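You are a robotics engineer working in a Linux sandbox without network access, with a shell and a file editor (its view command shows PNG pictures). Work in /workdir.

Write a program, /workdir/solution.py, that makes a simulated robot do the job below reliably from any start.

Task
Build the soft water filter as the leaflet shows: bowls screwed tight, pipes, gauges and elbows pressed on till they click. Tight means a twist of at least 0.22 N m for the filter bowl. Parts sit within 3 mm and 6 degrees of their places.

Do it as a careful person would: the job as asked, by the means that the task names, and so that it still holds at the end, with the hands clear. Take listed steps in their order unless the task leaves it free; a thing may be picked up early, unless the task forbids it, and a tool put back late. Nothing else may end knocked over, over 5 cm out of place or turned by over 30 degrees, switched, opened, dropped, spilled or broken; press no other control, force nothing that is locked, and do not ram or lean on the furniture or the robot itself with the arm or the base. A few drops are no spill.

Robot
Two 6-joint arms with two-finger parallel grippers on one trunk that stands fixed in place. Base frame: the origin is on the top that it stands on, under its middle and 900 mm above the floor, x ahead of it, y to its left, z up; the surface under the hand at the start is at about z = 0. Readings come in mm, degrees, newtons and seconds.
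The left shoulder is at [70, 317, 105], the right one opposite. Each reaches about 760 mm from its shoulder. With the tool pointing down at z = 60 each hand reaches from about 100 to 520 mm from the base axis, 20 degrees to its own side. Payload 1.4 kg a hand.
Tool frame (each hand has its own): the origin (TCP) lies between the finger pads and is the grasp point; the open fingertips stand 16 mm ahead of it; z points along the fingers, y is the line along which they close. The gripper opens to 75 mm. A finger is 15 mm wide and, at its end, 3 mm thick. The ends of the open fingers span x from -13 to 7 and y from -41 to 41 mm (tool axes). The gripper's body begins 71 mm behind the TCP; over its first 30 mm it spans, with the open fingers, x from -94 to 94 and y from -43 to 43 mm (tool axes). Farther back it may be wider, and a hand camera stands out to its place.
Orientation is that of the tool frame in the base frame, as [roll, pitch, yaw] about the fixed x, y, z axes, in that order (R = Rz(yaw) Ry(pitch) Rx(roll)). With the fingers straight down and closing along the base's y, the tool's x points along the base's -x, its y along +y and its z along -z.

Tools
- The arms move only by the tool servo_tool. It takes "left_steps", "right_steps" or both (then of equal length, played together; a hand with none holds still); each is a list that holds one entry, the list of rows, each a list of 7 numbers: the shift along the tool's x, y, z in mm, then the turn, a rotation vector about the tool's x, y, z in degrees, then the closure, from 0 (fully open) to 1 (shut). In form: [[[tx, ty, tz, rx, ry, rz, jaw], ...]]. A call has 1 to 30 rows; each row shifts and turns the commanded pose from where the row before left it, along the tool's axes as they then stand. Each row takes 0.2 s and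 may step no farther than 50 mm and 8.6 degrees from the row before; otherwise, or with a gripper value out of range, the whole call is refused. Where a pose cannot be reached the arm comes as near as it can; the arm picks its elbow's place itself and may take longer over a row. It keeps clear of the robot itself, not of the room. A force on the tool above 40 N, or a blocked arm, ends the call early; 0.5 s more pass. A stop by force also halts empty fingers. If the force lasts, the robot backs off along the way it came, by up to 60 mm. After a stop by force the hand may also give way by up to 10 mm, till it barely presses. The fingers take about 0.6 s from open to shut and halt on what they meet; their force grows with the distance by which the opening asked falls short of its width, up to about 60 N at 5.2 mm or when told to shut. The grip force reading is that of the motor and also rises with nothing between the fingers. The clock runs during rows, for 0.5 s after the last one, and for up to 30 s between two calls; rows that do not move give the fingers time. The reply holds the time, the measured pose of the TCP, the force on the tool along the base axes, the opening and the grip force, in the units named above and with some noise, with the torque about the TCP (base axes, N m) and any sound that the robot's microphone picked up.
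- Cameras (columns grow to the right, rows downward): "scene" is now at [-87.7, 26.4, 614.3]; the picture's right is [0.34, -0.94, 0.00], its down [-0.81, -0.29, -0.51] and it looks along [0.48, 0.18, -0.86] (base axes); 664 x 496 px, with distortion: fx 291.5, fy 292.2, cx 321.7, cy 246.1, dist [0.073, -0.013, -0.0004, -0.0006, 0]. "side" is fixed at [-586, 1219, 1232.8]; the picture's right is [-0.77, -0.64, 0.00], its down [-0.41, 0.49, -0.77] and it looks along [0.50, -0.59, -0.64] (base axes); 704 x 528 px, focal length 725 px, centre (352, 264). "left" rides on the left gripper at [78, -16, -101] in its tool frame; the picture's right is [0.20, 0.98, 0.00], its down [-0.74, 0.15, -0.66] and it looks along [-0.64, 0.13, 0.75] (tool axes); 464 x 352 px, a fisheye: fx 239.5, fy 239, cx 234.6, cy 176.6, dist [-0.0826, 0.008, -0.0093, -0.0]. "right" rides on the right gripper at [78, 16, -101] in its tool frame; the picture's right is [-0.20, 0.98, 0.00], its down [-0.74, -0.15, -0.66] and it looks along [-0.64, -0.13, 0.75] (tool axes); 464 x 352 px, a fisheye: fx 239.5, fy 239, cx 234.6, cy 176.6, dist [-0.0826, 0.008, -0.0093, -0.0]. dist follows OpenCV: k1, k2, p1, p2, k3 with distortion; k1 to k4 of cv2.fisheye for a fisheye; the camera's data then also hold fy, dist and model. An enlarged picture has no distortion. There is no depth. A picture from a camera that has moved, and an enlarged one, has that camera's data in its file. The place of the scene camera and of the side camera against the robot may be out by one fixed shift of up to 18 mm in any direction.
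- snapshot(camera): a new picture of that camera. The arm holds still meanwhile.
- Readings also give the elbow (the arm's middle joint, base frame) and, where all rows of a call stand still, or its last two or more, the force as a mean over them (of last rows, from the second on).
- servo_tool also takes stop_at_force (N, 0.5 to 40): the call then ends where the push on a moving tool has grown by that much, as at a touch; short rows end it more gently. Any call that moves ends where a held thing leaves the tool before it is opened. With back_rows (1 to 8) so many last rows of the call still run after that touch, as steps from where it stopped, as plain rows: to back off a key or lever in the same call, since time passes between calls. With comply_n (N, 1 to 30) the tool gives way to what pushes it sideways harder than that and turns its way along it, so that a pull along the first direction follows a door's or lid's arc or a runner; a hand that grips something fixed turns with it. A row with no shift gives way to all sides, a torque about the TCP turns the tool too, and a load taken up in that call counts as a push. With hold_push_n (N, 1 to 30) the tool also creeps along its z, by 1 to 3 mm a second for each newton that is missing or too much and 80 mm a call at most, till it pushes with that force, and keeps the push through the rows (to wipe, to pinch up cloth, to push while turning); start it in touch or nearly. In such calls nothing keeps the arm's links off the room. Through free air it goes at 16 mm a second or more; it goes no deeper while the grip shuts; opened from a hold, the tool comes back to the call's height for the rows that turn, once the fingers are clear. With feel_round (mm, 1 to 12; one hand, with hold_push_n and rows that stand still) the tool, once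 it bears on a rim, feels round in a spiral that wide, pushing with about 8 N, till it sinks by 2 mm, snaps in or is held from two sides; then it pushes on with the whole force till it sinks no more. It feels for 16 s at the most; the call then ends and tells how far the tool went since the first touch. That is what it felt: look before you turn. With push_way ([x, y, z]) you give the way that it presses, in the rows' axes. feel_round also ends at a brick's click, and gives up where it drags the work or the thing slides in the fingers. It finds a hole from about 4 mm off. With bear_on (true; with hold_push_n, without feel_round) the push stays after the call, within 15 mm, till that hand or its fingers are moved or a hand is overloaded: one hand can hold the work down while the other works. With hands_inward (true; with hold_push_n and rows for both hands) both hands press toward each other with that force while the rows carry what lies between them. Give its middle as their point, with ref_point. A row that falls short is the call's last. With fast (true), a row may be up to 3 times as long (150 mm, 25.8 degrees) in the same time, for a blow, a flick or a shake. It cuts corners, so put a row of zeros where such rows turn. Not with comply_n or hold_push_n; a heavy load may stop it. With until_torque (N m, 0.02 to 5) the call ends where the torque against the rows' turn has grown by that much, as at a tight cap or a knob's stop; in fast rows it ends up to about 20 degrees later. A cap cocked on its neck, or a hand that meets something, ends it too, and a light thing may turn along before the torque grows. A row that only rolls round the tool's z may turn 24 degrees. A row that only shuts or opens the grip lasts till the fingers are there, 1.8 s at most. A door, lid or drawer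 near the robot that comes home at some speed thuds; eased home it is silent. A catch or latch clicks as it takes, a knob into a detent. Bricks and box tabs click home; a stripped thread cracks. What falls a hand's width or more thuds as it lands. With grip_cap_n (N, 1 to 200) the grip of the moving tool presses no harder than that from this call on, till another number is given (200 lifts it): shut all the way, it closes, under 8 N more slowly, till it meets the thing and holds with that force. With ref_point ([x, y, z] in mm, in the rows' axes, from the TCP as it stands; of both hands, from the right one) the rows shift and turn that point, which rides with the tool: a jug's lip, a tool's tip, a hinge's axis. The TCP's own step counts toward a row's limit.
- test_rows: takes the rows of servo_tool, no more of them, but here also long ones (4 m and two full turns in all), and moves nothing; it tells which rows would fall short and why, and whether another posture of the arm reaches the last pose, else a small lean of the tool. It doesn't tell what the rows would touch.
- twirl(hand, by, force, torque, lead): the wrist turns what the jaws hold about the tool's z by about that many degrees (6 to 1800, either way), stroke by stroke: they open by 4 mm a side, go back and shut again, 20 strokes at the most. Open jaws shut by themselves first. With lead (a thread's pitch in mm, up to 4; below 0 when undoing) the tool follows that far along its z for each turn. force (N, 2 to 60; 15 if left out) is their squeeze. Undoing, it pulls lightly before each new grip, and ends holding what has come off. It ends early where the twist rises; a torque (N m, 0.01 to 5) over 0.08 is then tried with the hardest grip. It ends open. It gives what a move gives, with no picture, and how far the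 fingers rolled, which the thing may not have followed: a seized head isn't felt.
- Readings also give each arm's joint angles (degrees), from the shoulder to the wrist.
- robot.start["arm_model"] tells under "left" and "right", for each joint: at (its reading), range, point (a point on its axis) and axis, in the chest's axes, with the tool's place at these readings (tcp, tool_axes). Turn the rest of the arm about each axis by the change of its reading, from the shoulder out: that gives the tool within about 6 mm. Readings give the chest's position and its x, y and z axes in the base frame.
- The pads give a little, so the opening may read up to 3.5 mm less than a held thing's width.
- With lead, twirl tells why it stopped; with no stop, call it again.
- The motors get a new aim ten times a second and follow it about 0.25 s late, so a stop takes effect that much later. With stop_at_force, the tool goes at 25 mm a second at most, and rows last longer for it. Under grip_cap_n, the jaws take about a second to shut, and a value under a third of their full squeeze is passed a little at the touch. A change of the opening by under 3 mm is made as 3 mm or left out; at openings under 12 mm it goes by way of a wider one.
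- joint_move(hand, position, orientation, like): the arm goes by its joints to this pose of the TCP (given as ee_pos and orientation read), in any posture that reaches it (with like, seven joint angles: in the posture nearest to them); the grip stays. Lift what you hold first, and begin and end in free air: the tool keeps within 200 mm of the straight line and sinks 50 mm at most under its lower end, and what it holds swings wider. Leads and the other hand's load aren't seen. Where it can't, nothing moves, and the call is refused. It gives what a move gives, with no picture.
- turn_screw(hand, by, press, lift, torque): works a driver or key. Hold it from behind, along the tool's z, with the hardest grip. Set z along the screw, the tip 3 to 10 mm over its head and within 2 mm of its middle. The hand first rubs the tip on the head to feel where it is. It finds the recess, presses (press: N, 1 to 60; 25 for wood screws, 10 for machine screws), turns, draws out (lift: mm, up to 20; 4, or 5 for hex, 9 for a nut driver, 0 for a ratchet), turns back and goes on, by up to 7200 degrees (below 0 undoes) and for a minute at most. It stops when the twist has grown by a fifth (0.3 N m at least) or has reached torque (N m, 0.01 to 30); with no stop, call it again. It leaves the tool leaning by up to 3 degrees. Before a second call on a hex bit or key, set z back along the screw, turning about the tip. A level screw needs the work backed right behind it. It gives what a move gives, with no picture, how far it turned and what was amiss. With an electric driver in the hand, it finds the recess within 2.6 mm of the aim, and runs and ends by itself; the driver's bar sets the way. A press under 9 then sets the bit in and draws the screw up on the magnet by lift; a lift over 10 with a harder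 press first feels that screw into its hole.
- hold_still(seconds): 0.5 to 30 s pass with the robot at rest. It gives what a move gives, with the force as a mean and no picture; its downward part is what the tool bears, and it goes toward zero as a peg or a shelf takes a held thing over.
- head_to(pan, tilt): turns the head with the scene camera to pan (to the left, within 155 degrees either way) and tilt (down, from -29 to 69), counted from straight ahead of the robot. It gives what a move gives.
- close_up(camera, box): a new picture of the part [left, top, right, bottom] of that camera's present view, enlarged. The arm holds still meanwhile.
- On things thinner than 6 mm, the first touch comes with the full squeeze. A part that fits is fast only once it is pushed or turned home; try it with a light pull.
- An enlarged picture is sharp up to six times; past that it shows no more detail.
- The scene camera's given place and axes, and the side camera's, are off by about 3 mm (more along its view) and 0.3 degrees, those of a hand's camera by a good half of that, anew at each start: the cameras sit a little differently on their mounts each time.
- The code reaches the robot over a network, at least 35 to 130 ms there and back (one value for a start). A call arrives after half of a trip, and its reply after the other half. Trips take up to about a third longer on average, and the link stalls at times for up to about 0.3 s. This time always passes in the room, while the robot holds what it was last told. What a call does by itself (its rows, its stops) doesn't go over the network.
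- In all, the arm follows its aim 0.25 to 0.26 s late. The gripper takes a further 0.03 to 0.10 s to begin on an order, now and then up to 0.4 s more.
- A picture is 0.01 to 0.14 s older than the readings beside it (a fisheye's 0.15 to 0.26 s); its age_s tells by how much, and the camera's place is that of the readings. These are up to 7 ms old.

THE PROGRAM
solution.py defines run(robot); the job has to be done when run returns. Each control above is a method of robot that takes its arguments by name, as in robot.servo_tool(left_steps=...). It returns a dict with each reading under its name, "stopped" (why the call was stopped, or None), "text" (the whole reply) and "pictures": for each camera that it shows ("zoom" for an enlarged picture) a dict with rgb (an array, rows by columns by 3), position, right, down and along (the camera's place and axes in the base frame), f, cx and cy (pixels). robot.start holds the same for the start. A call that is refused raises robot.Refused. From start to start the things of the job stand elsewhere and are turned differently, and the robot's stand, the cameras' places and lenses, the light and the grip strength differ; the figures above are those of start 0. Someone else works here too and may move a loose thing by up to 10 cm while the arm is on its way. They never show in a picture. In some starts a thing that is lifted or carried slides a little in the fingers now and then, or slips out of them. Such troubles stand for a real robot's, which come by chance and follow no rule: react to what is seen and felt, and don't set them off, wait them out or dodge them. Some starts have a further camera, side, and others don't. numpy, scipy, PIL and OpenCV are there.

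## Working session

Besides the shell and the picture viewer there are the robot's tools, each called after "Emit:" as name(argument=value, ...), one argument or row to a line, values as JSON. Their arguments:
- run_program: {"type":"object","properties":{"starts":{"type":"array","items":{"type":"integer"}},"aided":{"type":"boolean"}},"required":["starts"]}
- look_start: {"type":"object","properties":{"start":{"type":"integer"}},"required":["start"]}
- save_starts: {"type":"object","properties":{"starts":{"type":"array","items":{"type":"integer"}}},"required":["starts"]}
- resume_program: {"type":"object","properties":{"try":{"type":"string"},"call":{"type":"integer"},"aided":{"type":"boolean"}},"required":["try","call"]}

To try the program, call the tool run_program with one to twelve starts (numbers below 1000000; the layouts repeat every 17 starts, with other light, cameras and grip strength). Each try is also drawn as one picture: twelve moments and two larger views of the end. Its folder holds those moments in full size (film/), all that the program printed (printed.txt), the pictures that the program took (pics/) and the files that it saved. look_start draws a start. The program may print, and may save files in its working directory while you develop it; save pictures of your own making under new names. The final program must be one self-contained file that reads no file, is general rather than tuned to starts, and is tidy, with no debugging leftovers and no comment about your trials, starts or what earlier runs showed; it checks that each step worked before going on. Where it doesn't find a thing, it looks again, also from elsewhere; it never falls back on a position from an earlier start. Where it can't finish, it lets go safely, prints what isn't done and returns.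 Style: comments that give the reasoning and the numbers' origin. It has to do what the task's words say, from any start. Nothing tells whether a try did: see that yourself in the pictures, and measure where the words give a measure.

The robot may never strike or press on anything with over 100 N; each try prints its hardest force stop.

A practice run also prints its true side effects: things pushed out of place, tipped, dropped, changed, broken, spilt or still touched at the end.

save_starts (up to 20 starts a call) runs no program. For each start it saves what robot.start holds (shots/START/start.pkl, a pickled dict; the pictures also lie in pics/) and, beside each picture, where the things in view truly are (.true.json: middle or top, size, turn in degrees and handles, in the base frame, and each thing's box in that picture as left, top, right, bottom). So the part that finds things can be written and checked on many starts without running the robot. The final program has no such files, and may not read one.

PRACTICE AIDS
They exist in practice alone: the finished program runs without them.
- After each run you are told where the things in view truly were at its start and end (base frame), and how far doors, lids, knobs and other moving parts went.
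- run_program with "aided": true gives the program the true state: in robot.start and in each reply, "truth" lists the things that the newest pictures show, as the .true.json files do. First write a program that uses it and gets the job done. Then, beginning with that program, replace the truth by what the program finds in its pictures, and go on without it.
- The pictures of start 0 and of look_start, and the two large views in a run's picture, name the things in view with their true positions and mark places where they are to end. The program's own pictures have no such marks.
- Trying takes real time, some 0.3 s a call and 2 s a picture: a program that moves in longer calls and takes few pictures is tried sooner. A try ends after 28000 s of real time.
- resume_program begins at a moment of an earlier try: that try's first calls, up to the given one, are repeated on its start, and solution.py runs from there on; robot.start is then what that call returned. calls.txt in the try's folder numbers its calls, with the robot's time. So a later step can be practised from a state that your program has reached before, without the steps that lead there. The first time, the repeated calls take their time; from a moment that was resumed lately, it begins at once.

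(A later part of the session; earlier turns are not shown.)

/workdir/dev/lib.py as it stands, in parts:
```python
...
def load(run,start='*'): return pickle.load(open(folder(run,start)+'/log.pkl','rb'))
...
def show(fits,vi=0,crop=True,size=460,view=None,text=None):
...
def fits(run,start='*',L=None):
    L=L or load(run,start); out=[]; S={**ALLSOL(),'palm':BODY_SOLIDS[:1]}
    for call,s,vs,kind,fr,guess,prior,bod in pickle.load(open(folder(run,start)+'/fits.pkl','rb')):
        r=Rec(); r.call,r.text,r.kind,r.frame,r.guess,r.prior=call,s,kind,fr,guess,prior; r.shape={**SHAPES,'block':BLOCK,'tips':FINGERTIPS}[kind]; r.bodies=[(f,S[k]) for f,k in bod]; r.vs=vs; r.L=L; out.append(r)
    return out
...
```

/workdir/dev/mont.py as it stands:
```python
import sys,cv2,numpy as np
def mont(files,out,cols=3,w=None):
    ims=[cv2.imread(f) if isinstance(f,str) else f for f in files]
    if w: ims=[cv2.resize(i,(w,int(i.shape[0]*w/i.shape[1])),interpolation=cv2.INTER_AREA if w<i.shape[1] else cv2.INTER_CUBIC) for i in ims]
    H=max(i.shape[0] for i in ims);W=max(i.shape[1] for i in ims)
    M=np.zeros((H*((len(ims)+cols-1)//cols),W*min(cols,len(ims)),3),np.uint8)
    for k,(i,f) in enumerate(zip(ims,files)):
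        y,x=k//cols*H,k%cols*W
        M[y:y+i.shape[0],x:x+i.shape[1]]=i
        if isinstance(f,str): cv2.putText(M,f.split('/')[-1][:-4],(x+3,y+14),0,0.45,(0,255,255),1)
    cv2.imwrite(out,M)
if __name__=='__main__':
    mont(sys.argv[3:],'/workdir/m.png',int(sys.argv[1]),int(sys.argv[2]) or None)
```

```bash
cd /workdir/dev; cat t32.py; cat lib.py | head -60; cat tr.sh; cat sub.py; ls ../runs; ls ../runs/026_start34 | head -40; ls ../shots
```

```text
from lib import *
class Rb: pass
def ck(run,st,tag):
    R=Rb(); R.start=load(run,st)[0][2]; return restore(R,'%03d_start%d'%(run,st),tag)
def why(S,tool,g,lift=12):
    arm=S.arm; gap=S.gap(hand_solids(tool,g.width+14)); j=arm.solve(tool)
    if j is None: return 'gap%.0f noik'%gap
    a=arm.solve(raised(tool,lift),j)
    return 'gap%.0f room%.0f foot%.1f/%s oh%.0f'%(gap,arm.room(j),arm.foot_gap(j),'%.1f'%arm.foot_gap(a) if a is not None else None,S.overhang(hand_solids(tool,g.width+14)))
if __name__=='__main__':
  for st in (34,47):
    B=ck(26,st,'first link pipe'); b=B.bench; arm=b.arms[0]; seat=b.seats[9]
    part=max(b.loose('link pipe'),key=lambda p:p.frame[1,3]); S=Space(b,arm,part); print(st,part.frame[:3,3],arm.errors[:15])
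    for g in [Grip(11,8,0,p,50) for p in (-22,-15,-8,0,8,15,22,30,38)]:
        print(g.pitch,[why(S,spun(part.frame,s)@g.frame,g) for s in (0,180)],'|',[why(S,spun(b.place_of(seat),s)@g.frame,g) for s in (0,180)])
    for g in [Grip(11,8,90,p,18) for p in (-15,0,15,30)]:
        print('across',g.pitch,[why(S,spun(part.frame,s)@g.frame,g) for s in (0,180)],'|',[why(S,spun(b.place_of(seat),s)@g.frame,g) for s in (0,180)])
import glob,pickle,time,sys,json
_src=''.join(open(f).read() for f in sorted(glob.glob('/workdir/dev/src/*.py')))+open('/workdir/dev/wrap.py').read()
open('/workdir/dev/_all.py','w').write(_src)
exec(compile(_src,'/workdir/dev/_all.py','exec'))
from mont import mont
def folder(run,start='*'): return glob.glob(f'/workdir/runs/{run:03d}_start{start}')[0]
def rgb(p):
    if 'rgb' not in p: p['rgb']=cv2.imdecode(p['png'],1)
    return p
def load(run,start='*'): return pickle.load(open(folder(run,start)+'/log.pkl','rb'))
def pics(run,start='*'):
    L=load(run,start); out=[]
    for i,e in enumerate(L):
        n,k,r=e[:3]
        if 'left_ee_pos' in r: last=r
        for c,p in r.get('pictures',{}).items():
            p=rgb(dict(p)); p['cam']=k.get('camera',c); p['call']=i; p['last']=last; out.append(p)
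    return out,L
def readtool(p,h=None):
    from scipy.spatial.transform import Rotation as Rot
    h=h or p['cam']; return pose(p['last'][h+'_ee_pos'],Rot.from_euler('xyz',p['last'][h+'_orientation'],degrees=True).as_matrix())
def show(fits,vi=0,crop=True,size=460,view=None,text=None):
    fits=fits if isinstance(fits,list) else [fits]; v=view or fits[0].views[vi]; im=v.picture['rgb'][...,::-1].copy(); U=[]
    for f in fits:
        eye=v.frame[:3,3]; rows=f.shape.outline(apply(inverse(f.frame),eye)); X=apply(f.frame,rows[:,:3]); hid=hidden(eye,X,f.bodies); U+=list(zip(v.project(X),hid))
    P=np.array([u for u,_ in U]); H,W=im.shape[:2]; x0=y0=0; s=size/max(H,W)
    if crop:
        lo=np.clip(P.min(0),0,[W,H]);hi=np.clip(P.max(0),0,[W,H]); c=(lo+hi)/2; r=min(max((hi-lo).max()*.7,10),max(H,W)/2); x0,y0=c-r; s=size/(2*r)
    M=np.array([[s,0,-x0*s],[0,s,-y0*s]]); im=cv2.warpAffine(im,M,(size,size if crop else int(H*s)),flags=cv2.INTER_CUBIC)
    for u,hid in U:
        if np.abs(u).max()<5000: cv2.circle(im,(int((u[0]-x0)*s*16),int((u[1]-y0)*s*16)),14,(0,0,255) if hid else (0,255,255),-1,cv2.LINE_AA,4)
    cv2.putText(im,text or str(fits[0]),(3,im.shape[0]-6),0,.45,(255,255,0),1)
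    return im
def truth(st,cam='scene'):
    d=json.load(open(glob.glob(f'/workdir/shots/{st}/**/*{cam}*.true.json',recursive=True)[0])); return d if isinstance(d,list) else d['things']
class Rec: pass
def fits(run,start='*',L=None):
    L=L or load(run,start); out=[]; S={**ALLSOL(),'palm':BODY_SOLIDS[:1]}
    for call,s,vs,kind,fr,guess,prior,bod in pickle.load(open(folder(run,start)+'/fits.pkl','rb')):
        r=Rec(); r.call,r.text,r.kind,r.frame,r.guess,r.prior=call,s,kind,fr,guess,prior; r.shape={**SHAPES,'block':BLOCK,'tips':FINGERTIPS}[kind]; r.bodies=[(f,S[k]) for f,k in bod]; r.vs=vs; r.L=L; out.append(r)
    return out
Rec.views=property(lambda r:[View(rgb(r.L[i[0]][2]['pictures'][i[1]]),f) for i,f in r.vs])
#!/bin/bash
# tr.sh RUN START [from] [to]
f=$(ls -d /workdir/runs/$(printf %03d $1)_start$2)/trace.txt
grep -v '^ *[0-9]* ~' $f | awk -v a=${3:-0} -v b=${4:-99999} '($1+0>=a && $1+0<=b) || $1+0==0' | cut -c1-200
def sub(p,*pairs):
    p='/workdir/dev/'+('src/' if p[1]=='_' else '')+p; s=open(p).read()
    for a,b in zip(pairs[::2],pairs[1::2]):
        assert s.count(a)==1,(p,a,s.count(a)); s=s.replace(a,b)
    open(p,'w').write(s)
002_start0
003_start3
004_start3
005_start11
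005_start14
005_start3
006_start3
006_start6
007_start6
008_start3
009_start0
009_start1
009_start13
009_start8
010_start3
011_start3
012_start3
013_start3
014_start3
015_start3
016_start3
017_start3
018_start3
019_start3
020_start20
020_start21
020_start22
020_start23
021_start20
022_start20
023_start24
023_start25
023_start26
023_start27
023_start28
023_start29
023_start30
023_start31
023_start32
023_start33
024_start0
025_start0
026_start34
026_start35
026_start36
026_start37
026_start38
026_start39
026_start40
026_start41
026_start47
026_start50
calls.txt
ck_carbon_bowl.pkl
ck_carbon_cartridge.pkl
ck_carbon_sealing_ring.pkl
ck_first_link_pipe.pkl
ck_resin_bowl.pkl
ck_resin_cartridge.pkl
ck_resin_sealing_ring.pkl
ck_sediment_bowl.pkl
ck_sediment_cartridge.pkl
ck_sediment_sealing_ring.pkl
film
film.png
fits.pkl
log.pkl
pics
printed.txt
solution.py
trace.txt
0
1
10
11
12
13
14
15
16
2
3
4
5
6
7
8
9
```

```bash
cd /workdir/dev; for s in 34 47 50; do echo == $s; grep -E "found|rack" ../runs/026_start$s/trace.txt | head -24; done; cat ../runs/026_start34/printed.txt | tail -20
```

```text
== 34
   9    found sediment cartridge [301.  492.6   6.8] 0.90
   9    found resin cartridge [303.6 408.7   6.4] 0.89
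   9    found link pipe [202.2 412.5   7. ] 0.88
   9    found bowl [396.4 408.3   7.7] 0.84
   9    found link pipe [ 402.9 -136.     7.1] 0.83
   9    found outlet elbow [ 214.3 -219.6    7.1] 0.82
   9    found ring [ 305.8 -229.    13. ] 0.71
   9    found gauge [ 212.9 -149.5    7.3] 0.69
   9    found bowl [394.7 492.7   8.2] 0.66
   9    found ring [ 403.4 -225.5   15.3] 0.62
   9    found ring [ 302.3 -142.8   14.3] 0.55
  10    rack [ 304.6 -228.1   13.8] [ 304.4 -227.9   14.1] 3 0.65 0.16
  11    rack [ 403.8 -225.5   15. ] [ 404.5 -225.9   14.1] 3 0.44 0.12
  12    rack [ 302.4 -142.7   14.4] [ 302.6 -142.8   14.1] 3 0.79 0.16
  39    found carbon cartridge [298.9 579.9   7.9] 0.86
  39    found inlet elbow [198.7 568.9   7.2] 0.61
  42    found gauge [194.2 467.7   8.4] 0.73
  50    found bowl [394.6 582.7   7.2] 0.75
 623    found bowl [386.4 528.8   7.3] 0.75
== 47
   9    found sediment cartridge [306.1 478.8  11.4] 0.93
   9    found resin cartridge [308.8 395.1  10.5] 0.92
   9    found link pipe [207.6 399.3  11. ] 0.87
   9    found link pipe [ 407.7 -149.4   11.1] 0.87
   9    found bowl [401.8 395.1  11.9] 0.81
   9    found gauge [ 217.6 -162.7   11.4] 0.73
   9    found ring [ 409.  -239.3   18.2] 0.72
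   9    found bowl [400.1 479.4  12.4] 0.69
   9    found ring [ 312.3 -243.3   13. ] 0.67
   9    found ring [ 310.6 -157.8   12.8] 0.65
   9    found outlet elbow [ 219.1 -232.8   10.9] 0.55
  10    rack [ 409.4 -239.4   18. ] [ 409.3 -239.4   18.1] 3 0.39 0.11
  11    rack [ 311.5 -242.6   14.6] [ 309.3 -241.2   18.1] 0 0.63 0.14
  12    rack [ 310.1 -157.3   14.1] [ 307.6 -156.1   18.1] 0 0.76 0.14
  39    found carbon cartridge [304.3 571.6  11.2] 0.89
  39    found inlet elbow [203.8 560.   11.1] 0.60
  42    found gauge [198.2 445.4  12.6] 0.56
  45    found bowl [399.3 565.   12.2] 0.58
 281    found bowl [400.6 465.7  10.8] 0.76
 490    found bowl [398.3 396.8  11.9] 0.82
 703    found bowl [396.7 563.   11.8] 0.51
== 50
   9    found resin cartridge [312.9 395.3  13. ] 0.90
   9    found link pipe [211.8 404.2  13.5] 0.84
   9    found link pipe [ 384.8 -154.2   13.6] 0.83
   9    found carbon cartridge [316.4 562.9  13.8] 0.81
   9    found bowl [405.3 389.8  14.6] 0.81
   9    found sediment cartridge [314.  478.5  14.1] 0.80
   9    found outlet elbow [ 191.9 -228.2   13.7] 0.80
   9    found ring [ 381.5 -244.1   21. ] 0.74
   9    found bowl [408.4 474.6  14.4] 0.72
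   9    found ring [ 281.5 -240.8   21.1] 0.69
   9    found ring [ 290.1 -159.3   12. ] 0.61
   9    found gauge [ 194.2 -158.1   13.9] 0.60
  10    rack [ 381.4 -244.    21.1] [ 381.7 -244.1   20.7] 0 0.39 0.12
  11    rack [ 281.5 -240.9   20.9] [ 281.6 -241.    20.7] 0 0.63 0.12
  12    rack [ 287.5 -157.7   15.3] [ 284.2 -156.    20.7] 177 0.70 0.10
  39    found inlet elbow [215.2 549.2  13.4] 0.81
  39    found bowl [410.5 557.4  13.5] 0.51
  42    found gauge [209.2 464.9  15.5] 0.78
sediment bowl: the bowl is not where it was
first link pipe: no hand can take the link pipe
first link pipe: no hand can take the link pipe
first link pipe: no hand can take the link pipe
first link pipe: no hand can take the link pipe
Not done: first link pipe, second link pipe, inlet gauge, outlet gauge, inlet elbow, outlet elbow
cpu 314
```

```bash
cd /workdir/dev; cat sh.py; for s in 34 47 50; do echo == $s; grep -E "try gauge" ../runs/026_start$s/trace.txt | head -24; done; python3 sh.py 26 47 42p 39p 7p 8p
```

```text
# python3 sh.py RUN START call call ... : overlays of the traced fits at those calls (or plain pictures)
from lib import *
run,st=int(sys.argv[1]),sys.argv[2]; L=load(run,st); F=fits(run,st,L); ims=[]
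for c in sys.argv[3:]:
    plain=c.endswith('p'); c=int(c.rstrip('p')); G=[] if plain else [f for f in F if f.call==c][-6:]
    for f in G: ims.append(show(f,text='%d %s %s'%(c,f.kind[:8],f.text[-30:]),size=440))
    if not G:
        for p in L[c][2].get('pictures',{}).values():
            im=rgb(p)['rgb'][...,::-1]; im=cv2.resize(im,(440,int(440*im.shape[0]/im.shape[1]))); cv2.putText(im,str(c),(3,14),0,.5,(255,255,0),1); ims.append(im)
mont(ims,'/workdir/m.png',4)
== 34
   9 ~  try gauge [275.2 464.3   7.2] s0.19 c0.88 v1.00 q0.17 n29
   9 ~  try gauge [200.5 489.9   7.2] s0.50 c0.83 v1.00 q0.44 n74
   9 ~  try gauge [226.7 235.6   7.6] s0.31 c0.89 v0.54 q0.28 n23
   9 ~  try gauge [332.9 530.    6.8] s0.34 c0.79 v1.00 q0.29 n52
   9 ~  try gauge [276.4 462.7   6.9] s0.17 c0.86 v0.86 q0.16 n23
   9 ~  try gauge [128.9 377.1   6.7] s0.24 c0.80 v0.94 q0.21 n32
   9 ~  try gauge [468.    7.1   7.2] s0.26 c0.92 v1.00 q0.25 n39
   9 ~  try gauge [342.5  48.3   6.9] s0.20 c0.95 v0.58 q0.20 n17
   9 ~  try gauge [ 212.9 -149.5    7.3] s0.72 c0.94 v1.00 q0.69 n99
   9 ~  try gauge [ 247.9 -376.3    7.2] s0.31 c0.81 v0.78 q0.27 n36
   9 ~  try gauge [467.4  88.2   7.1] s0.30 c0.87 v0.75 q0.27 n34
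   9 ~  try gauge [ 243.4 -309.4    7.2] s0.27 c0.84 v1.00 q0.24 n38
  37 ~  try gauge [275.3 463.6   7.1] s0.20 c0.88 v1.00 q0.18 n31
  37 ~  try gauge [200.5 489.9   7.2] s0.47 c0.81 v1.00 q0.41 n70
  37 ~  try gauge [226.7 235.7   7.6] s0.32 c0.90 v0.54 q0.30 n24
  37 ~  try gauge [276.5 462.7   7. ] s0.17 c0.86 v0.86 q0.15 n22
  37 ~  try gauge [129.1 374.5   6.5] s0.21 c0.81 v1.00 q0.18 n29
  37 ~  try gauge [467.8   6.5   7.1] s0.18 c0.92 v1.00 q0.17 n26
  37 ~  try gauge [ 213.4 -150.     7.1] s0.00 c0.00 v0.00 q0.00 n0
  37 ~  try gauge [ 247.6 -375.4    7.1] s0.31 c0.80 v0.79 q0.26 n36
  37 ~  try gauge [ 243.2 -315.5    7.4] s0.21 c0.84 v1.00 q0.19 n30
  39 ~  try gauge [199.7 490.8   7.1] s0.42 c0.95 v1.00 q0.41 n49
  39 ~  try gauge [242.6 721.5   6.7] s0.39 c0.84 v0.77 q0.35 n47
  39 ~  try gauge [178.7 721.8   6.8] s0.30 c0.85 v0.50 q0.27 n23
== 47
   9 ~  try gauge [282.  450.6  11.1] s0.30 c0.86 v1.00 q0.27 n45
   9 ~  try gauge [335.6 516.   11.1] s0.33 c0.78 v1.00 q0.28 n52
   9 ~  try gauge [225.  230.1  11.2] s0.31 c0.88 v0.64 q0.28 n27
   9 ~  try gauge [184.8 454.4  11.1] s0.25 c0.70 v1.00 q0.20 n36
   9 ~  try gauge [282.7 450.1  11.1] s0.28 c0.85 v0.88 q0.25 n36
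   9 ~  try gauge [487.5  -0.8  11.4] s0.33 c0.90 v1.00 q0.31 n49
   9 ~  try gauge [147.9 372.8  10.9] s0.38 c0.77 v0.86 q0.31 n45
   9 ~  try gauge [486.4 111.5  11.2] s0.31 c0.88 v1.00 q0.28 n47
   9 ~  try gauge [ 217.6 -162.7   11.4] s0.76 c0.95 v1.00 q0.73 n103
   9 ~  try gauge [487.4   1.7  11.4] s0.35 c0.89 v0.81 q0.32 n42
   9 ~  try gauge [ 269.2 -390.3   11.1] s0.36 c0.82 v1.00 q0.32 n54
   9 ~  try gauge [ 268.  -350.8   11. ] s0.31 c0.79 v1.00 q0.26 n45
  37 ~  try gauge [282.  450.6  11.2] s0.25 c0.86 v1.00 q0.23 n37
  37 ~  try gauge [334.7 516.7  11.1] s0.00 c0.00 v0.00 q0.00 n0
  37 ~  try gauge [225.4 231.1  11.2] s0.24 c0.88 v0.66 q0.22 n22
  37 ~  try gauge [282.7 450.1  11. ] s0.28 c0.85 v0.88 q0.25 n37
  37 ~  try gauge [146.7 364.4  10.5] s0.22 c0.80 v1.00 q0.19 n31
  37 ~  try gauge [486.9  -1.3  11.2] s0.30 c0.91 v1.00 q0.28 n45
  37 ~  try gauge [ 217.4 -163.6   11.1] s0.00 c0.00 v0.00 q0.00 n0
  37 ~  try gauge [486.1   1.1  11.2] s0.40 c0.90 v0.84 q0.37 n49
  37 ~  try gauge [ 269.8 -387.8   10.9] s0.36 c0.81 v1.00 q0.31 n53
  39 ~  try gauge [206.6 483.2  10.7] s0.45 c0.96 v1.00 q0.44 n52
  39 ~  try gauge [339.8 502.4  11. ] s0.55 c0.95 v0.27 q0.29 n21
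  39 ~  try gauge [258.7 714.7  11. ] s0.30 c0.81 v0.71 q0.26 n32
== 50
   9 ~  try gauge [287.5 452.4  13.9] s0.22 c0.87 v1.00 q0.20 n34
   9 ~  try gauge [108.6 340.3  13.6] s0.31 c0.94 v0.55 q0.29 n23
   9 ~  try gauge [219.9 227.3  14. ] s0.22 c0.86 v0.86 q0.20 n26
   9 ~  try gauge [140.  415.5  13.8] s0.15 c0.79 v1.00 q0.12 n21
   9 ~  try gauge [287.9 452.6  13.9] s0.23 c0.87 v1.00 q0.21 n35
   9 ~  try gauge [465.4 -27.8  13.9] s0.27 c0.89 v0.70 q0.25 n29
   9 ~  try gauge [126.8 364.   13. ] s0.17 c0.82 v1.00 q0.14 n23
   9 ~  try gauge [465.9 107.1  13.9] s0.28 c0.89 v1.00 q0.26 n43
   9 ~  try gauge [ 194.2 -158.1   13.9] s0.64 c0.91 v1.00 q0.60 n87
   9 ~  try gauge [466.3  70.3  13.9] s0.30 c0.87 v0.76 q0.27 n35
   9 ~  try gauge [ 240.8 -328.8   13.9] s0.30 c0.81 v1.00 q0.26 n43
   9 ~  try gauge [ 246.2 -389.5   13.4] s0.23 c0.77 v1.00 q0.19 n34
  37 ~  try gauge [287.8 453.2  14. ] s0.23 c0.88 v1.00 q0.21 n36
  37 ~  try gauge [220.2 227.   14. ] s0.19 c0.87 v0.86 q0.18 n23
  37 ~  try gauge [113.  341.5  13.9] s0.27 c0.92 v0.68 q0.25 n25
  37 ~  try gauge [287.7 452.8  13.9] s0.18 c0.87 v1.00 q0.17 n28
  37 ~  try gauge [465.4 -29.   13.9] s0.17 c0.88 v0.67 q0.15 n17
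  37 ~  try gauge [131.6 376.3  13.4] s0.30 c0.81 v0.94 q0.26 n40
  37 ~  try gauge [ 193.8 -158.6   13.7] s0.00 c0.00 v0.00 q0.00 n0
  37 ~  try gauge [466.   69.1  13.9] s0.28 c0.87 v0.78 q0.25 n33
  37 ~  try gauge [ 240.9 -329.4   13.9] s0.28 c0.81 v1.00 q0.25 n41
  39 ~  try gauge [213.5 478.6  14.3] s0.47 c0.93 v1.00 q0.44 n54
  39 ~  try gauge [238.6 698.5  13.6] s0.31 c0.83 v0.72 q0.27 n35
  39 ~  try gauge [351.8 485.4  13.7] s0.00 c0.00 v0.03 q0.00 n0
```

View /workdir/m.png

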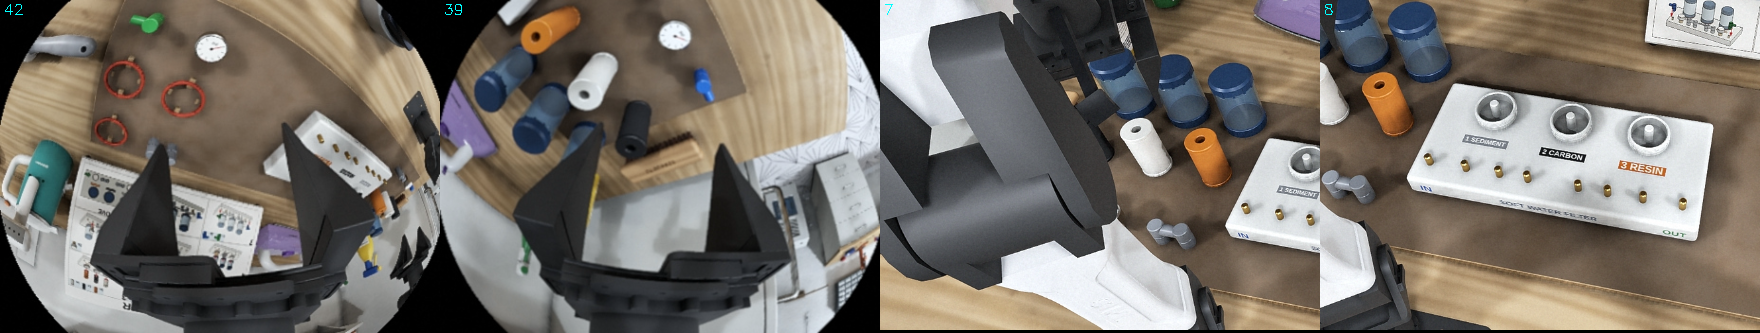

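```bash
cd /workdir/dev; cat > t33.py <<'E'
from lib import *
ims=[]
for st in (47,34,50):
    L=load(26,st); F=fits(26,st,L)
    G=[f for f in F if f.kind=='gauge' and f.call in (9,39,42) and (float(f.text.split(' q')[1][:4])>.43)]
    for f in G: ims.append(show(f,text='%d %d %s'%(st,f.call,f.text[-30:]),size=400))
mont(ims,'/workdir/m.png',5)
E
python3 t33.py
```

```text
(no output)
```

View /workdir/m.png

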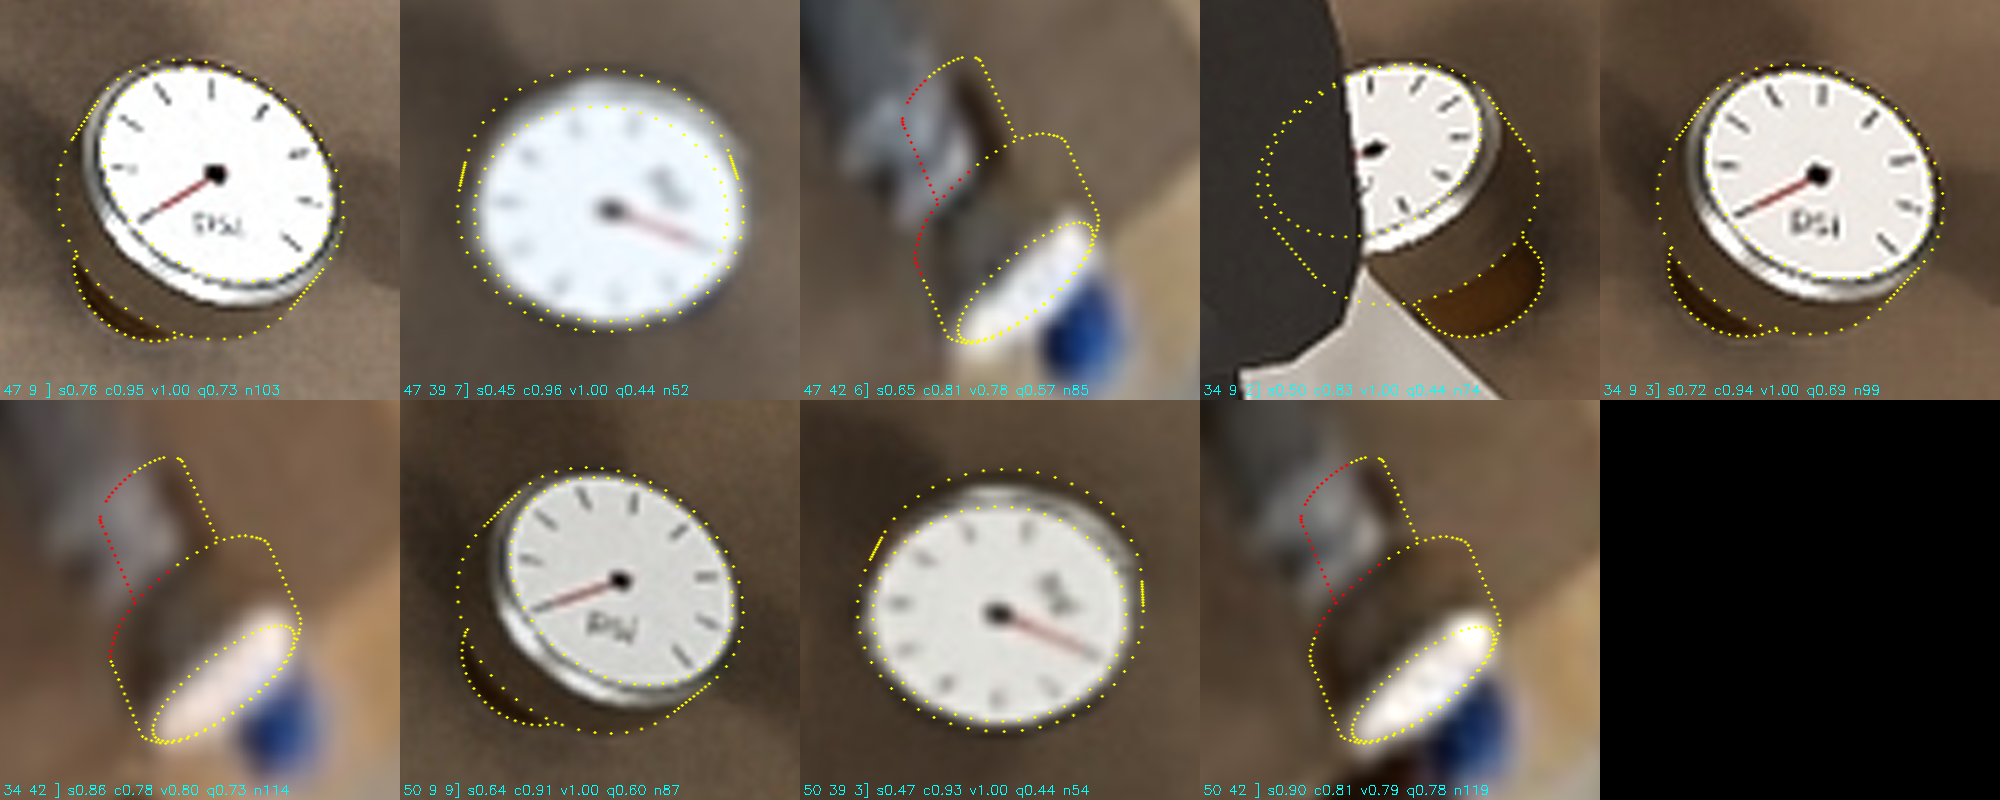

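```bash
cd /workdir/runs; for d in 02[0-6]_*; do awk -v d=$d '/SEAT/{seat=$0} / held /{ match($0,/\[[^]]*\]/); s=substr($0,RSTART+1,RLENGTH-2); n=split(s,a," "); if (a[1]^2+a[2]^2+a[3]^2>25) print d, $0 } /left the tool/{print d, $0}' $d/trace.txt | cut -c1-170; done
```

```text
020_start21  222    held carbon cartridge [ -4.   -0.2 -18.1   0.2   5.5   2.1] [14.7 -1.1 81.9] s0.70 c0.86 v0.80 q0.63 n54
020_start23  775    held bowl [  1.8  -0.7 -15.2  -0.3  -1.    0.4] [20.3  1.  99.1] s0.81 c0.82 v0.89 q0.71 n105
023_start26 1070    held gauge [ 0.4  0.5 -7.5  1.7 -1.5 -0.1] [18.3  0.1 41.1] s0.98 c0.84 v0.81 q0.87 n124
023_start32 1103    held inlet elbow [-0.8 -4.7  2.6 -4.2  0.9  3.3] [15.3 -0.8 23.3] s0.77 c0.74 v0.74 q0.63 n79
026_start34  175    held resin cartridge [  1.    0.4 -17.    0.2  -1.   -0.9] [19.4  0.8 79.8] s0.96 c0.85 v0.82 q0.86 n76
026_start35  996    held inlet elbow [ 0.9 -5.4  1.   3.1 -1.5  1.8] [16.3 -1.  21.8] s0.65 c0.08 v0.64 q0.23 n39
026_start35 1011    held inlet elbow [-0.6  6.7 -1.6 -0.5  1.7 -2.1] [ 9.2  0.4 29.7] s0.67 c0.11 v0.45 q0.22 n28
026_start35 1019    held inlet elbow [-0.3  5.9 -1.3 -0.1  0.2 -0.2] [ 5.8  1.  33.6] s0.59 c0.11 v0.49 q0.22 n27
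026_start37  983    held inlet elbow [-0.6  7.  -1.3  2.1  0.4 -0.2] [ 8.5  0.6 31.4] s0.61 c0.09 v0.47 q0.21 n27
026_start37 1000    held inlet elbow [ 0.5 -5.6  1.1  0.5 -0.  -0.2] [11.9  0.1 27.6] s1.00 c0.66 v0.56 q0.76 n53
026_start40   80    held ring [-2.6  3.4  4.1  7.8  1.3 -6.8] [ 2.3 25.3  9.7] s0.91 c0.85 v0.77 q0.82 n90
026_start40 1019    held inlet elbow [-0.8  2.2 -5.   0.9  0.5 -0.3] [15.8  0.7 30.3] s0.62 c0.11 v0.65 q0.24 n38
026_start41  405    held sediment cartridge [ -3.6  -0.5 -12.3  -0.8   5.4   0.9] [46.8  0.  59.1] s0.62 c0.12 v0.81 q0.24 n48
026_start41  409    held sediment cartridge [ 4.2  0.3 11.1  0.3 -5.  -0.3] [36.1  0.5 54. ] s1.00 c0.12 v0.75 q0.38 n72
026_start47  274     ! servo_tool stopped in row 8 (left hand): the held thing left the tool; the commanded pose is now the measured one ['stopped in row 8 (left hand): t
026_start47  274  # resin bowl: the left arm was stopped: stopped in row 8 (left hand): the held thing left the tool; the commanded pose is now the measured one
026_start47  483     ! servo_tool stopped in row 8 (left hand): the held thing left the tool; the commanded pose is now the measured one ['stopped in row 8 (left hand): t
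026_start47  483  # carbon bowl: the left arm was stopped: stopped in row 8 (left hand): the held thing left the tool; the commanded pose is now the measured one
026_start47  696     ! servo_tool stopped in row 7 (left hand): the held thing left the tool; the commanded pose is now the measured one ['stopped in row 7 (left hand): t
026_start47  696  # sediment bowl: the left arm was stopped: stopped in row 7 (left hand): the held thing left the tool; the commanded pose is now the measured one
026_start50  998    held inlet elbow [ -1.1  -0.5 -17.7  -4.9   1.7  -0.7] [26.7  1.6 40.9] s0.60 c0.04 v0.68 q0.20 n36
```

```bash
cd /workdir/dev; ./tr.sh 26 47 255 345 | cut -c1-190
```

```text
 255    entered 22 16.5 [-0.2, 0.3, 0.5]
 256    lowered 0 [-0.6  0.5  0.3] [0.3, 0.0, 2.0]
 259    block left [ 0.1  0.2  0.1 -0.   0.   0.1] s0.95 c0.94 v0.39 q0.71 n184
 260    review [-0.3  0.4  0.5] 0.53 -0.00 s0.98 c1.00 v0.68 q0.98 n64
 261    checkpoint resin bowl 261
 261  SEAT resin bowl left [400.1 479.4  12.4] pitch 30 yaw 0.93 -29.0 cost 0.52 0.59 0.15
 264    block left [0. 0. 0. 0. 0. 0.] s0.00 c0.00 v0.00 q0.00 n0
 265    other? [-0.1  2.  -0.9  0.4  0.4  0. ] s0.78 c0.83 v1.00 q0.69 n115 0.78
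 265    inspect bowl [-0.1  2.  -0.8  0.4  0.4  0. ] [400.  481.4  11.5] s0.78 c0.83 v1.00 q0.69 n115
 267    other? [ 0.9 -1.2 -0.7  0.   0.2  0. ] s0.82 c0.78 v1.00 q0.69 n121 0.84
 267    inspect bowl [ 0.9 -1.2 -0.6  0.   0.2 -0. ] [401.4 479.9  11.4] s0.84 c0.77 v1.00 q0.70 n123
 271    gripped 54.2 55.8
 272    slid? bowl [ 0.2  0.6  0.6  0.7 -1.1 -0.6] s0.79 c0.78 v0.86 q0.67 n100 0.73
 272    held bowl [ 0.3  0.6  0.5  0.6 -0.9 -0.1] [37.9  0.2 75.4] s0.73 c0.79 v0.85 q0.62 n91
 274     ! servo_tool stopped in row 8 (left hand): the held thing left the tool; the commanded pose is now the measured one ['stopped in row 8 (left hand): the held thing left the tool; the
 274  # resin bowl: the left arm was stopped: stopped in row 8 (left hand): the held thing left the tool; the commanded pose is now the measured one
 281    found bowl [400.6 465.7  10.8] 0.76
 281  SEAT resin bowl left [400.6 465.7  10.8] pitch 15 yaw -269.0 -44.0 cost 0.01 2.2 0.44
 284    block left [0. 0. 0. 0. 0. 0.] s0.00 c0.00 v0.00 q0.00 n0
 285    other? [0.5 0.3 0.2 0.4 0.1 0. ] s0.80 c0.80 v0.79 q0.69 n92 0.78
 285    inspect bowl [0.5 0.3 0.2 0.4 0.1 0. ] [401.1 466.   11. ] s0.78 c0.80 v0.79 q0.67 n90
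 287    other? [ 0.1  0.1  0.4  0.1  0.1 -0. ] s0.80 c0.76 v0.76 q0.67 n89 0.79
 287    inspect bowl [ 0.1  0.1  0.4  0.1  0.1 -0. ] [401.1 465.9  11.2] s0.79 c0.76 v0.76 q0.66 n88
 291    gripped 54.2 55.9
 292    slid? bowl [-0.8 -0.5 -0.2 -0.1  0.5 -0.6] s0.51 c0.79 v0.86 q0.44 n64 0.50
 292    held bowl [-0.8 -0.5 -0.1 -0.1  0.6 -0. ] [22.3  0.7 82.6] s0.50 c0.79 v0.86 q0.43 n63
 296    slid? bowl [-1.2  0.3  0.2 -0.1  0.7  0.6] s0.78 c0.79 v0.85 q0.67 n97 0.77
 296    held bowl [-1.1  0.3  0.2 -0.1  0.7  0. ] [23.2  0.2 82.1] s0.77 c0.79 v0.85 q0.65 n95
 297    block left [-0.4 -0.9  0.2 -0.1  0.  -0.2] s0.98 c0.85 v0.24 q0.42 n116
 297    offset [-2.2  1.2 17.2]
 303    slid? bowl [-0.1 -0.1  0.1 -0.1  0.   0.1] s0.83 c0.78 v0.85 q0.70 n103 0.83
 303    held bowl [-0.1 -0.1  0.1 -0.1  0.   0. ] [23.2  0.1 82. ] s0.83 c0.78 v0.85 q0.70 n103
 304    block left [ 0.1 -0.1  0.4 -0.1 -0.  -0. ] s0.98 c0.86 v0.24 q0.42 n116
 304    offset [-1.1  0.2 -1.1]
 310    slid? bowl [-0. -0.  0.  0. -0.  0.] s0.85 c0.78 v0.85 q0.72 n106 0.85
 310    held bowl [ 0.  0.  0.  0. -0.  0.] [23.2  0.1 82. ] s0.85 c0.78 v0.85 q0.72 n106
 311    block left [ 0.3  0.5  0.3 -0.  -0.   0.1] s0.99 c0.86 v0.23 q0.41 n112
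 311    offset [-0.9 -0.5 -0.7]
 312    entered 70.0 62.1 [0.0, -1.5, 0.5]
 313    lowered 10.7 [ 0.3 -0.5 10.4] [1.2, -2.3, -0.3]
 314    slid? bowl [-0.1 -0.5 -0.1 -0.4  0.2  0.4] s0.76 c0.66 v0.85 q0.58 n94 0.76
 314    held bowl [-0.1 -0.5 -0.1 -0.4  0.2  0. ] [22.9 -0.4 82.2] s0.76 c0.66 v0.85 q0.58 n94
 315    block left [ 0.4  0.1  0.2 -0.1 -0.1  0. ] s0.99 c0.90 v0.26 q0.48 n140
 315    offset [-0.5 -1.4 -0.5]
 318    slid? bowl [ 0. -0. -0. -0. -0. -0.] s0.77 c0.67 v0.85 q0.59 n95 0.74
 318    held bowl [ 0. -0. -0. -0. -0.  0.] [22.9 -0.4 82.2] s0.74 c0.67 v0.85 q0.57 n92
 319    block left [-0.5 -0.1 -0.2 -0.   0.  -0.1] s0.97 c0.90 v0.27 q0.49 n145
 319    offset [-0.1 -0.3  0.3]
 331    block left [ 0.6 -1.3  0.1 -0.2 -0.1 -0.1] s0.98 c0.76 v0.40 q0.65 n193
 332    review [ 1.  -0.1  7.1] 0.61 -0.00 s0.82 c0.58 v1.00 q0.58 n119
 339    gripped 53.2 56.1
```

```bash
cd /workdir/runs; for s in 35 37 38 40 50; do echo == $s; grep SEAT 026_start$s/trace.txt | sed 's/  */ /g' | cut -c1-150; done
```

```text
== 35
 51 SEAT sediment sealing ring left [ 332.5 -145.1 21.2] pitch 22 yaw -30.0 29.9 cost 0.16 1.6 2.9
 84 SEAT carbon sealing ring right [ 332.3 -230.2 21.2] pitch 30 yaw 15.0 59.9 cost 0.52 1.6 3.2
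 133 SEAT resin sealing ring right [ 432.6 -230.4 21.2] pitch 38 yaw 15.0 89.9 cost 1.1 1.6 2.9
 174 SEAT resin cartridge left [344.8 405.9 13.9] pitch 15 yaw 14.8 -45.1 cost 0.01 0.00 0.00
 210 SEAT carbon cartridge left [343.9 574.1 14.6] pitch 8 yaw -0.14 -30.1 cost 0.03 1.6 0.00
 239 SEAT sediment cartridge left [344.4 490.1 14.2] pitch 15 yaw 29.9 -15.1 cost 0.01 0.00 0.00
 264 SEAT resin bowl left [439.2 491.8 14.5] pitch 30 yaw -0.06 -30.1 cost 0.52 0.57 0.21
 456 SEAT carbon bowl left [438.3 404.1 14.9] pitch 38 yaw -0.16 -30.1 cost 1.1 0.03 0.16
 643 SEAT sediment bowl left [441.7 580.1 13.8] pitch 45 yaw 44.7 -0.14 cost 1.7 1.3 0.20
 829 SEAT first link pipe left [244.1 412.4 14. ] pitch 22 yaw -0.10 -0.14 cost 0.16 0.11 2.6
 880 SEAT second link pipe right [ 433.1 -140.5 14.1] pitch 30 yaw -0.21 -0.14 cost 0.52 0.63 1.6
 911 SEAT inlet gauge left [ 242.4 -149.8 14.4] pitch 38 yaw -45.1 -45.1 cost 1.1 0.06 0.56
 947 SEAT outlet gauge left [244. 489.6 14.3] pitch 38 yaw 44.9 44.9 cost 1.1 0.03 1.2
 977 SEAT inlet elbow left [242.2 564.6 14.2] pitch 38 yaw 87.1 89.9 cost 1.1 1.5 4.8
1046 SEAT inlet elbow left [298.9 519.4 14.2] pitch 15 yaw 44.7 89.9 cost 0.01 0.08 2.0
1076 SEAT outlet elbow right [ 242.3 -219.8 14.2] pitch 15 yaw -268.8 89.9 cost 0.01 0.38 1.4
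== 37
 51 SEAT sediment sealing ring left [ 335.4 -151.9 22.7] pitch 22 yaw -45.0 29.9 cost 0.16 1.6 2.9
 80 SEAT carbon sealing ring right [ 335.4 -237. 22.7] pitch 38 yaw 15.0 59.9 cost 1.1 1.6 2.7
 122 SEAT resin sealing ring right [ 435.7 -237.2 22.7] pitch 38 yaw 15.0 89.9 cost 1.1 1.6 2.9
 168 SEAT resin cartridge left [346.4 398.5 15.8] pitch 15 yaw 14.8 -30.1 cost 0.01 0.00 0.00
 198 SEAT carbon cartridge left [346. 567.7 15.6] pitch 8 yaw -0.08 -30.1 cost 0.03 1.6 0.00
 233 SEAT sediment cartridge left [346. 482.9 16.1] pitch 15 yaw 29.9 -0.08 cost 0.01 0.00 0.00
 256 SEAT resin bowl left [440.1 397.3 16.6] pitch 38 yaw -0.08 -30.1 cost 1.1 0.05 0.12
 429 SEAT carbon bowl left [440.5 482. 16.6] pitch 38 yaw -0.14 -30.1 cost 1.1 0.07 0.18
 608 SEAT sediment bowl left [440.9 573.2 15.8] pitch 45 yaw 45.0 -30.1 cost 1.7 1.4 0.20
 794 SEAT first link pipe left [246.1 405.4 15.6] pitch 22 yaw 0.01 -0.08 cost 0.16 0.10 2.3
 823 SEAT second link pipe right [ 435.8 -147.2 15.8] pitch 30 yaw -0.08 -0.08 cost 0.52 0.59 1.6
 860 SEAT inlet gauge left [ 245.4 -156.6 15.8] pitch 38 yaw -60.1 -60.1 cost 1.1 0.01 0.84
 895 SEAT outlet gauge left [245.9 482.6 16.1] pitch 38 yaw 45.0 44.9 cost 1.1 0.03 0.98
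 966 SEAT inlet elbow left [244.5 558.3 15.6] pitch 38 yaw 88.4 89.9 cost 1.1 1.5 4.7
1047 SEAT inlet elbow left [301.4 512.6 15.7] pitch 15 yaw 44.6 89.9 cost 0.01 0.07 1.9
1074 SEAT outlet elbow right [ 245.4 -226.9 15.5] pitch 15 yaw -268.8 89.9 cost 0.01 0.45 1.4
== 38
 50 SEAT sediment sealing ring left [ 337.8 -139.1 24.5] pitch 22 yaw -30.0 29.9 cost 0.16 1.6 2.9
 90 SEAT carbon sealing ring right [ 337.7 -224. 24.5] pitch 30 yaw 15.0 59.9 cost 0.52 1.6 3.1
 117 SEAT resin sealing ring right [ 437.9 -224.2 24.5] pitch 38 yaw 15.0 89.9 cost 1.1 1.6 2.9
 172 SEAT resin cartridge left [350.4 412.3 16.5] pitch 15 yaw 15.1 -30.1 cost 0.01 0.00 0.00
 198 SEAT carbon cartridge left [348.8 580.4 17.6] pitch 8 yaw -0.11 -15.1 cost 0.03 1.8 0.00
 233 SEAT sediment cartridge left [349.4 496. 17.1] pitch 15 yaw 29.9 -0.11 cost 0.01 0.00 0.00
 258 SEAT resin bowl left [443.2 409.9 18.2] pitch 38 yaw -0.12 -30.1 cost 1.1 0.05 0.14
 268 SEAT resin bowl left [392.3 418.6 18.6] pitch 22 yaw 14.8 -30.1 cost 0.16 0.00 0.14
 479 SEAT carbon bowl left [443.9 497.2 17.7] pitch 38 yaw -0.19 -30.1 cost 1.1 0.07 0.17
 663 SEAT sediment bowl left [444.8 584.7 17.4] pitch 45 yaw 44.6 -15.1 cost 1.7 1.4 0.20
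 853 SEAT first link pipe left [249. 418.1 17.2] pitch 22 yaw -0.06 -0.11 cost 0.16 0.12 1.6
 931 SEAT second link pipe right [ 438.1 -134.2 17.6] pitch 30 yaw 0.04 -0.11 cost 0.52 0.62 1.6
1026 SEAT inlet gauge left [ 247.6 -143.8 17.7] pitch 38 yaw -45.1 -45.1 cost 1.1 0.03 0.43
1060 SEAT outlet gauge left [248.9 495.4 17.5] pitch 30 yaw 44.9 44.9 cost 0.52 0.00 1.6
1087 SEAT inlet elbow left [247.5 568.4 17.4] pitch 38 yaw 87.8 89.9 cost 1.1 1.5 4.6
1127 SEAT inlet elbow left [334.2 466.1 17.5] pitch 8 yaw 29.9 89.9 cost 0.03 0.00 1.8
1154 SEAT outlet elbow right [ 247.8 -213.8 17.2] pitch 15 yaw -268.2 89.9 cost 0.01 0.41 1.4
== 40
 45 SEAT sediment sealing ring left [ 327.5 -160.6 19.5] pitch 22 yaw -45.0 29.7 cost 0.16 1.6 2.9
 70 SEAT carbon sealing ring right [ 327.2 -246. 19.5] pitch 38 yaw 15.0 59.7 cost 1.1 1.6 2.7
 135 SEAT resin sealing ring right [ 427.3 -246.3 19.5] pitch 38 yaw 15.0 89.7 cost 1.1 1.6 2.9
 171 SEAT resin cartridge left [341.1 390.5 12. ] pitch 15 yaw 14.6 -30.3 cost 0.01 0.00 0.00
 200 SEAT carbon cartridge left [340.5 559. 12.4] pitch 8 yaw -0.26 -15.3 cost 0.03 1.9 0.00
 226 SEAT sediment cartridge left [340.3 474.3 12.6] pitch 15 yaw 29.7 -0.26 cost 0.01 0.00 0.00
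 254 SEAT resin bowl left [433.9 388.1 13.4] pitch 38 yaw -0.30 -30.3 cost 1.1 0.05 0.12
 443 SEAT carbon bowl left [434.4 472.9 13.2] pitch 38 yaw -0.25 -30.3 cost 1.1 0.07 0.12
 626 SEAT sediment bowl left [436.1 558.9 12.8] pitch 45 yaw 44.8 -15.3 cost 1.7 1.4 0.15
 677 SEAT sediment bowl left [361.1 268.8 55.1] pitch 22 yaw 44.7 -15.3 cost 0.16 0.33 0.15
 857 SEAT first link pipe left [240.1 397. 12.3] pitch 22 yaw -0.27 -0.26 cost 0.16 0.11 1.9
 886 SEAT second link pipe right [ 428.1 -156.3 12.5] pitch 30 yaw -0.20 -0.26 cost 0.52 0.61 1.5
 919 SEAT inlet gauge left [ 237.4 -165.3 12.7] pitch 38 yaw -45.3 -45.3 cost 1.1 0.04 0.35
 954 SEAT outlet gauge left [240.2 474.4 12.5] pitch 38 yaw 44.8 44.7 cost 1.1 0.12 0.95
 985 SEAT inlet elbow left [238.9 549.4 12.4] pitch 38 yaw 88.7 89.7 cost 1.1 1.4 4.7
1038 SEAT outlet elbow right [ 237.2 -235.3 12.5] pitch 15 yaw -268.9 89.7 cost 0.01 0.53 1.4
== 50
 42 SEAT sediment sealing ring left [ 284.2 -156. 20.7] pitch 22 yaw -45.0 28.2 cost 0.16 1.6 2.8
 85 SEAT carbon sealing ring right [ 281.6 -241. 20.7] pitch 30 yaw 0.00 58.2 cost 0.52 1.7 2.7
 119 SEAT resin sealing ring right [ 381.7 -244.1 20.7] pitch 38 yaw 15.0 88.2 cost 1.1 1.6 2.9
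 163 SEAT resin cartridge left [312.9 395.3 13. ] pitch 15 yaw 28.2 -31.8 cost 0.01 0.00 0.00
 191 SEAT carbon cartridge left [316.4 562.9 13.8] pitch 8 yaw -1.8 -16.8 cost 0.03 2.4 0.00
 220 SEAT sediment cartridge left [314. 478.5 14.1] pitch 15 yaw 28.2 -1.8 cost 0.01 0.00 0.00
 243 SEAT resin bowl left [405.3 389.8 14.6] pitch 38 yaw -1.8 -31.8 cost 1.1 0.06 0.12
 440 SEAT carbon bowl left [408.4 474.6 14.4] pitch 30 yaw -1.9 -31.8 cost 0.52 0.63 0.14
 620 SEAT sediment bowl left [410.5 557.4 13.5] pitch 45 yaw 43.2 13.2 cost 1.7 1.5 0.17
 801 SEAT first link pipe left [211.8 404.2 13.5] pitch 22 yaw -1.9 -1.8 cost 0.16 2.3 2.4
 838 SEAT second link pipe right [ 384.8 -154.2 13.6] pitch 30 yaw -2.2 -1.8 cost 0.52 0.66 1.7
 872 SEAT inlet gauge left [ 194.2 -158.1 13.9] pitch 38 yaw -46.8 -46.8 cost 1.1 0.04 0.39
 936 SEAT outlet gauge left [209.2 464.9 15.5] pitch 30 yaw 43.2 43.2 cost 0.52 0.00 1.9
 942 SEAT outlet gauge left [213.1 479.7 15.1] pitch 30 yaw 43.2 43.2 cost 0.52 0.00 1.8
 971 SEAT inlet elbow left [215.2 549.2 13.4] pitch 38 yaw 87.6 88.2 cost 1.1 1.5 4.6
1020 SEAT inlet elbow left [249. 310.9 48.6] pitch 0 yaw -259.5 88.2 cost 0.23 2.7 1.7
```

```bash
cd /workdir/dev; python3 sh.py 26 50 985 990 998 1000 1004; ./tr.sh 26 50 975 1030 | cut -c1-170
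```

```text
 975    inspect inlet elbow [1.4 3.2 1.1 0.5 0.1 0.9] [216.6 552.4  14.5] s0.95 c0.73 v1.00 q0.78 n103
 978    inspect inlet elbow [-0.3  0.5  0.1  0.3  0.3 -0.1] [216.  552.3  13.8] s0.99 c0.68 v1.00 q0.77 n102
 981    gripped 16.8 51.9
 982    held inlet elbow [ 0.5  0.9  0.6 -0.3 -0.   0. ] [12.9  0.1 26.8] s1.00 c0.47 v0.56 q0.63 n49
 985    held inlet elbow [-0.  -0.2  0.1 -0.1  0.2 -0. ] [13.   0.1 26.6] s0.98 c0.71 v0.56 q0.78 n48
 986    block left [ 0.8  0.8 -0.5  0.1 -0.1 -0.1] s1.00 c0.82 v0.07 q0.12 n36
 986    offset [ 0.1 -1.3 19.1]
 989    slid? inlet elbow [-1.  -2.4 -3.5 -6.6  0.8 -0.5] s0.54 c0.14 v0.61 q0.21 n29 0.42
 989    held inlet elbow [-1.  -2.4 -3.5 -6.6  0.8 -0.5] [17.1  1.1 27.9] s0.54 c0.14 v0.61 q0.21 n29
 990    block left [-0.4  0.2 -0.1  0.1  0.1 -0.2] s1.00 c0.58 v0.08 q0.11 n42
 990    offset [-0.1 -3.  -4. ]
 995    slid? inlet elbow [ 0.5  4.   1.7 -3.8 -1.3  1. ] s0.65 c0.08 v0.56 q0.23 n32 0.44
 995    held inlet elbow [ 0.5  4.   1.7 -3.8 -1.3  1. ] [13.1  0.7 29.6] s0.65 c0.08 v0.56 q0.23 n32
 996    block left [ 0.1  0.   0.   0.1  0.1 -0.2] s1.00 c0.54 v0.07 q0.10 n38
 996    offset [1.2 4.  1.7]
 998    slid? inlet elbow [ -1.1  -0.5 -17.7  -4.9   1.7  -0.7] s0.60 c0.04 v0.68 q0.20 n36 0.38
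 998    held inlet elbow [ -1.1  -0.5 -17.7  -4.9   1.7  -0.7] [26.7  1.6 40.9] s0.60 c0.04 v0.68 q0.20 n36
 999    block left [ 0.7 -1.   0.2  0.2 -0.  -0.3] s0.98 c0.66 v0.09 q0.13 n44
 999    offset [ -1.5  -0.3 -18.5]
1005    entered 13.6 7.5 [-0.7, 1.2, -0.2]
1006    lowered 0 [-0.2 -0.4  0.8] [-0.6, 1.4, 0.5]
1007    pressed 8 [ 1.5 -8.1 -8. ] [1.2, 0.3, 4.1] 16.8
1008    pressed 12 [ 1.5 -9.3 -8.3] [0.7, 1.5, 6.2] 16.8
1009    pressed 16 [ 1.2 -9.8 -8.5] [-1.0, 1.5, 10.0] 16.8
1010    pressed 20 [  0.9 -10.5  -9.1] [-1.6, 1.6, 13.3] 16.8
1011    pressed 24 [  0.7 -11.   -9.3] [-0.4, 3.0, 17.1] 16.8
1012    pressed 28 [  0.4 -11.6  -9.3] [-0.4, 1.5, 21.4] 16.8
1013    pressed 32 [  0.1 -12.2  -9.5] [-2.5, 2.4, 25.0] 16.8
1017    block left [ 0.3  1.1 -0.2  0.2 -0.  -0.1] s1.00 c0.68 v0.08 q0.12 n39
1018    askew? [  0.7 -10.    5. ] 11.2 s0.56 c0.61 v0.46 q0.38 n28 0.24
1018    review [  0.7 -10.    5. ] 11.2 12.3 s0.56 c0.61 v0.46 q0.38 n28
1018  # inlet elbow: the inlet elbow is beside its seat
1020  SEAT inlet elbow left [249.  310.9  48.6] pitch 0 yaw -259.5 88.2 cost 0.23 2.7 1.7
1023    block left [-0.2 -1.3  0.2 -0.  -0.  -0.1] s1.00 c0.65 v0.09 q0.14 n51
1024    other? [  0.4   7.2   6.8  25.5   4.2 -11.5] s1.00 c0.86 v0.91 q0.90 n87 0.65
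1024    inspect inlet elbow [  0.4   7.2   6.8  25.5   4.2 -11.5] [249.4 318.1  55.5] s1.00 c0.86 v0.91 q0.90 n87
1024  # inlet elbow: the inlet elbow lies otherwise than planned for
1026  # inlet elbow: no hand can take the inlet elbow
1028  # inlet elbow: no hand can take the inlet elbow
```

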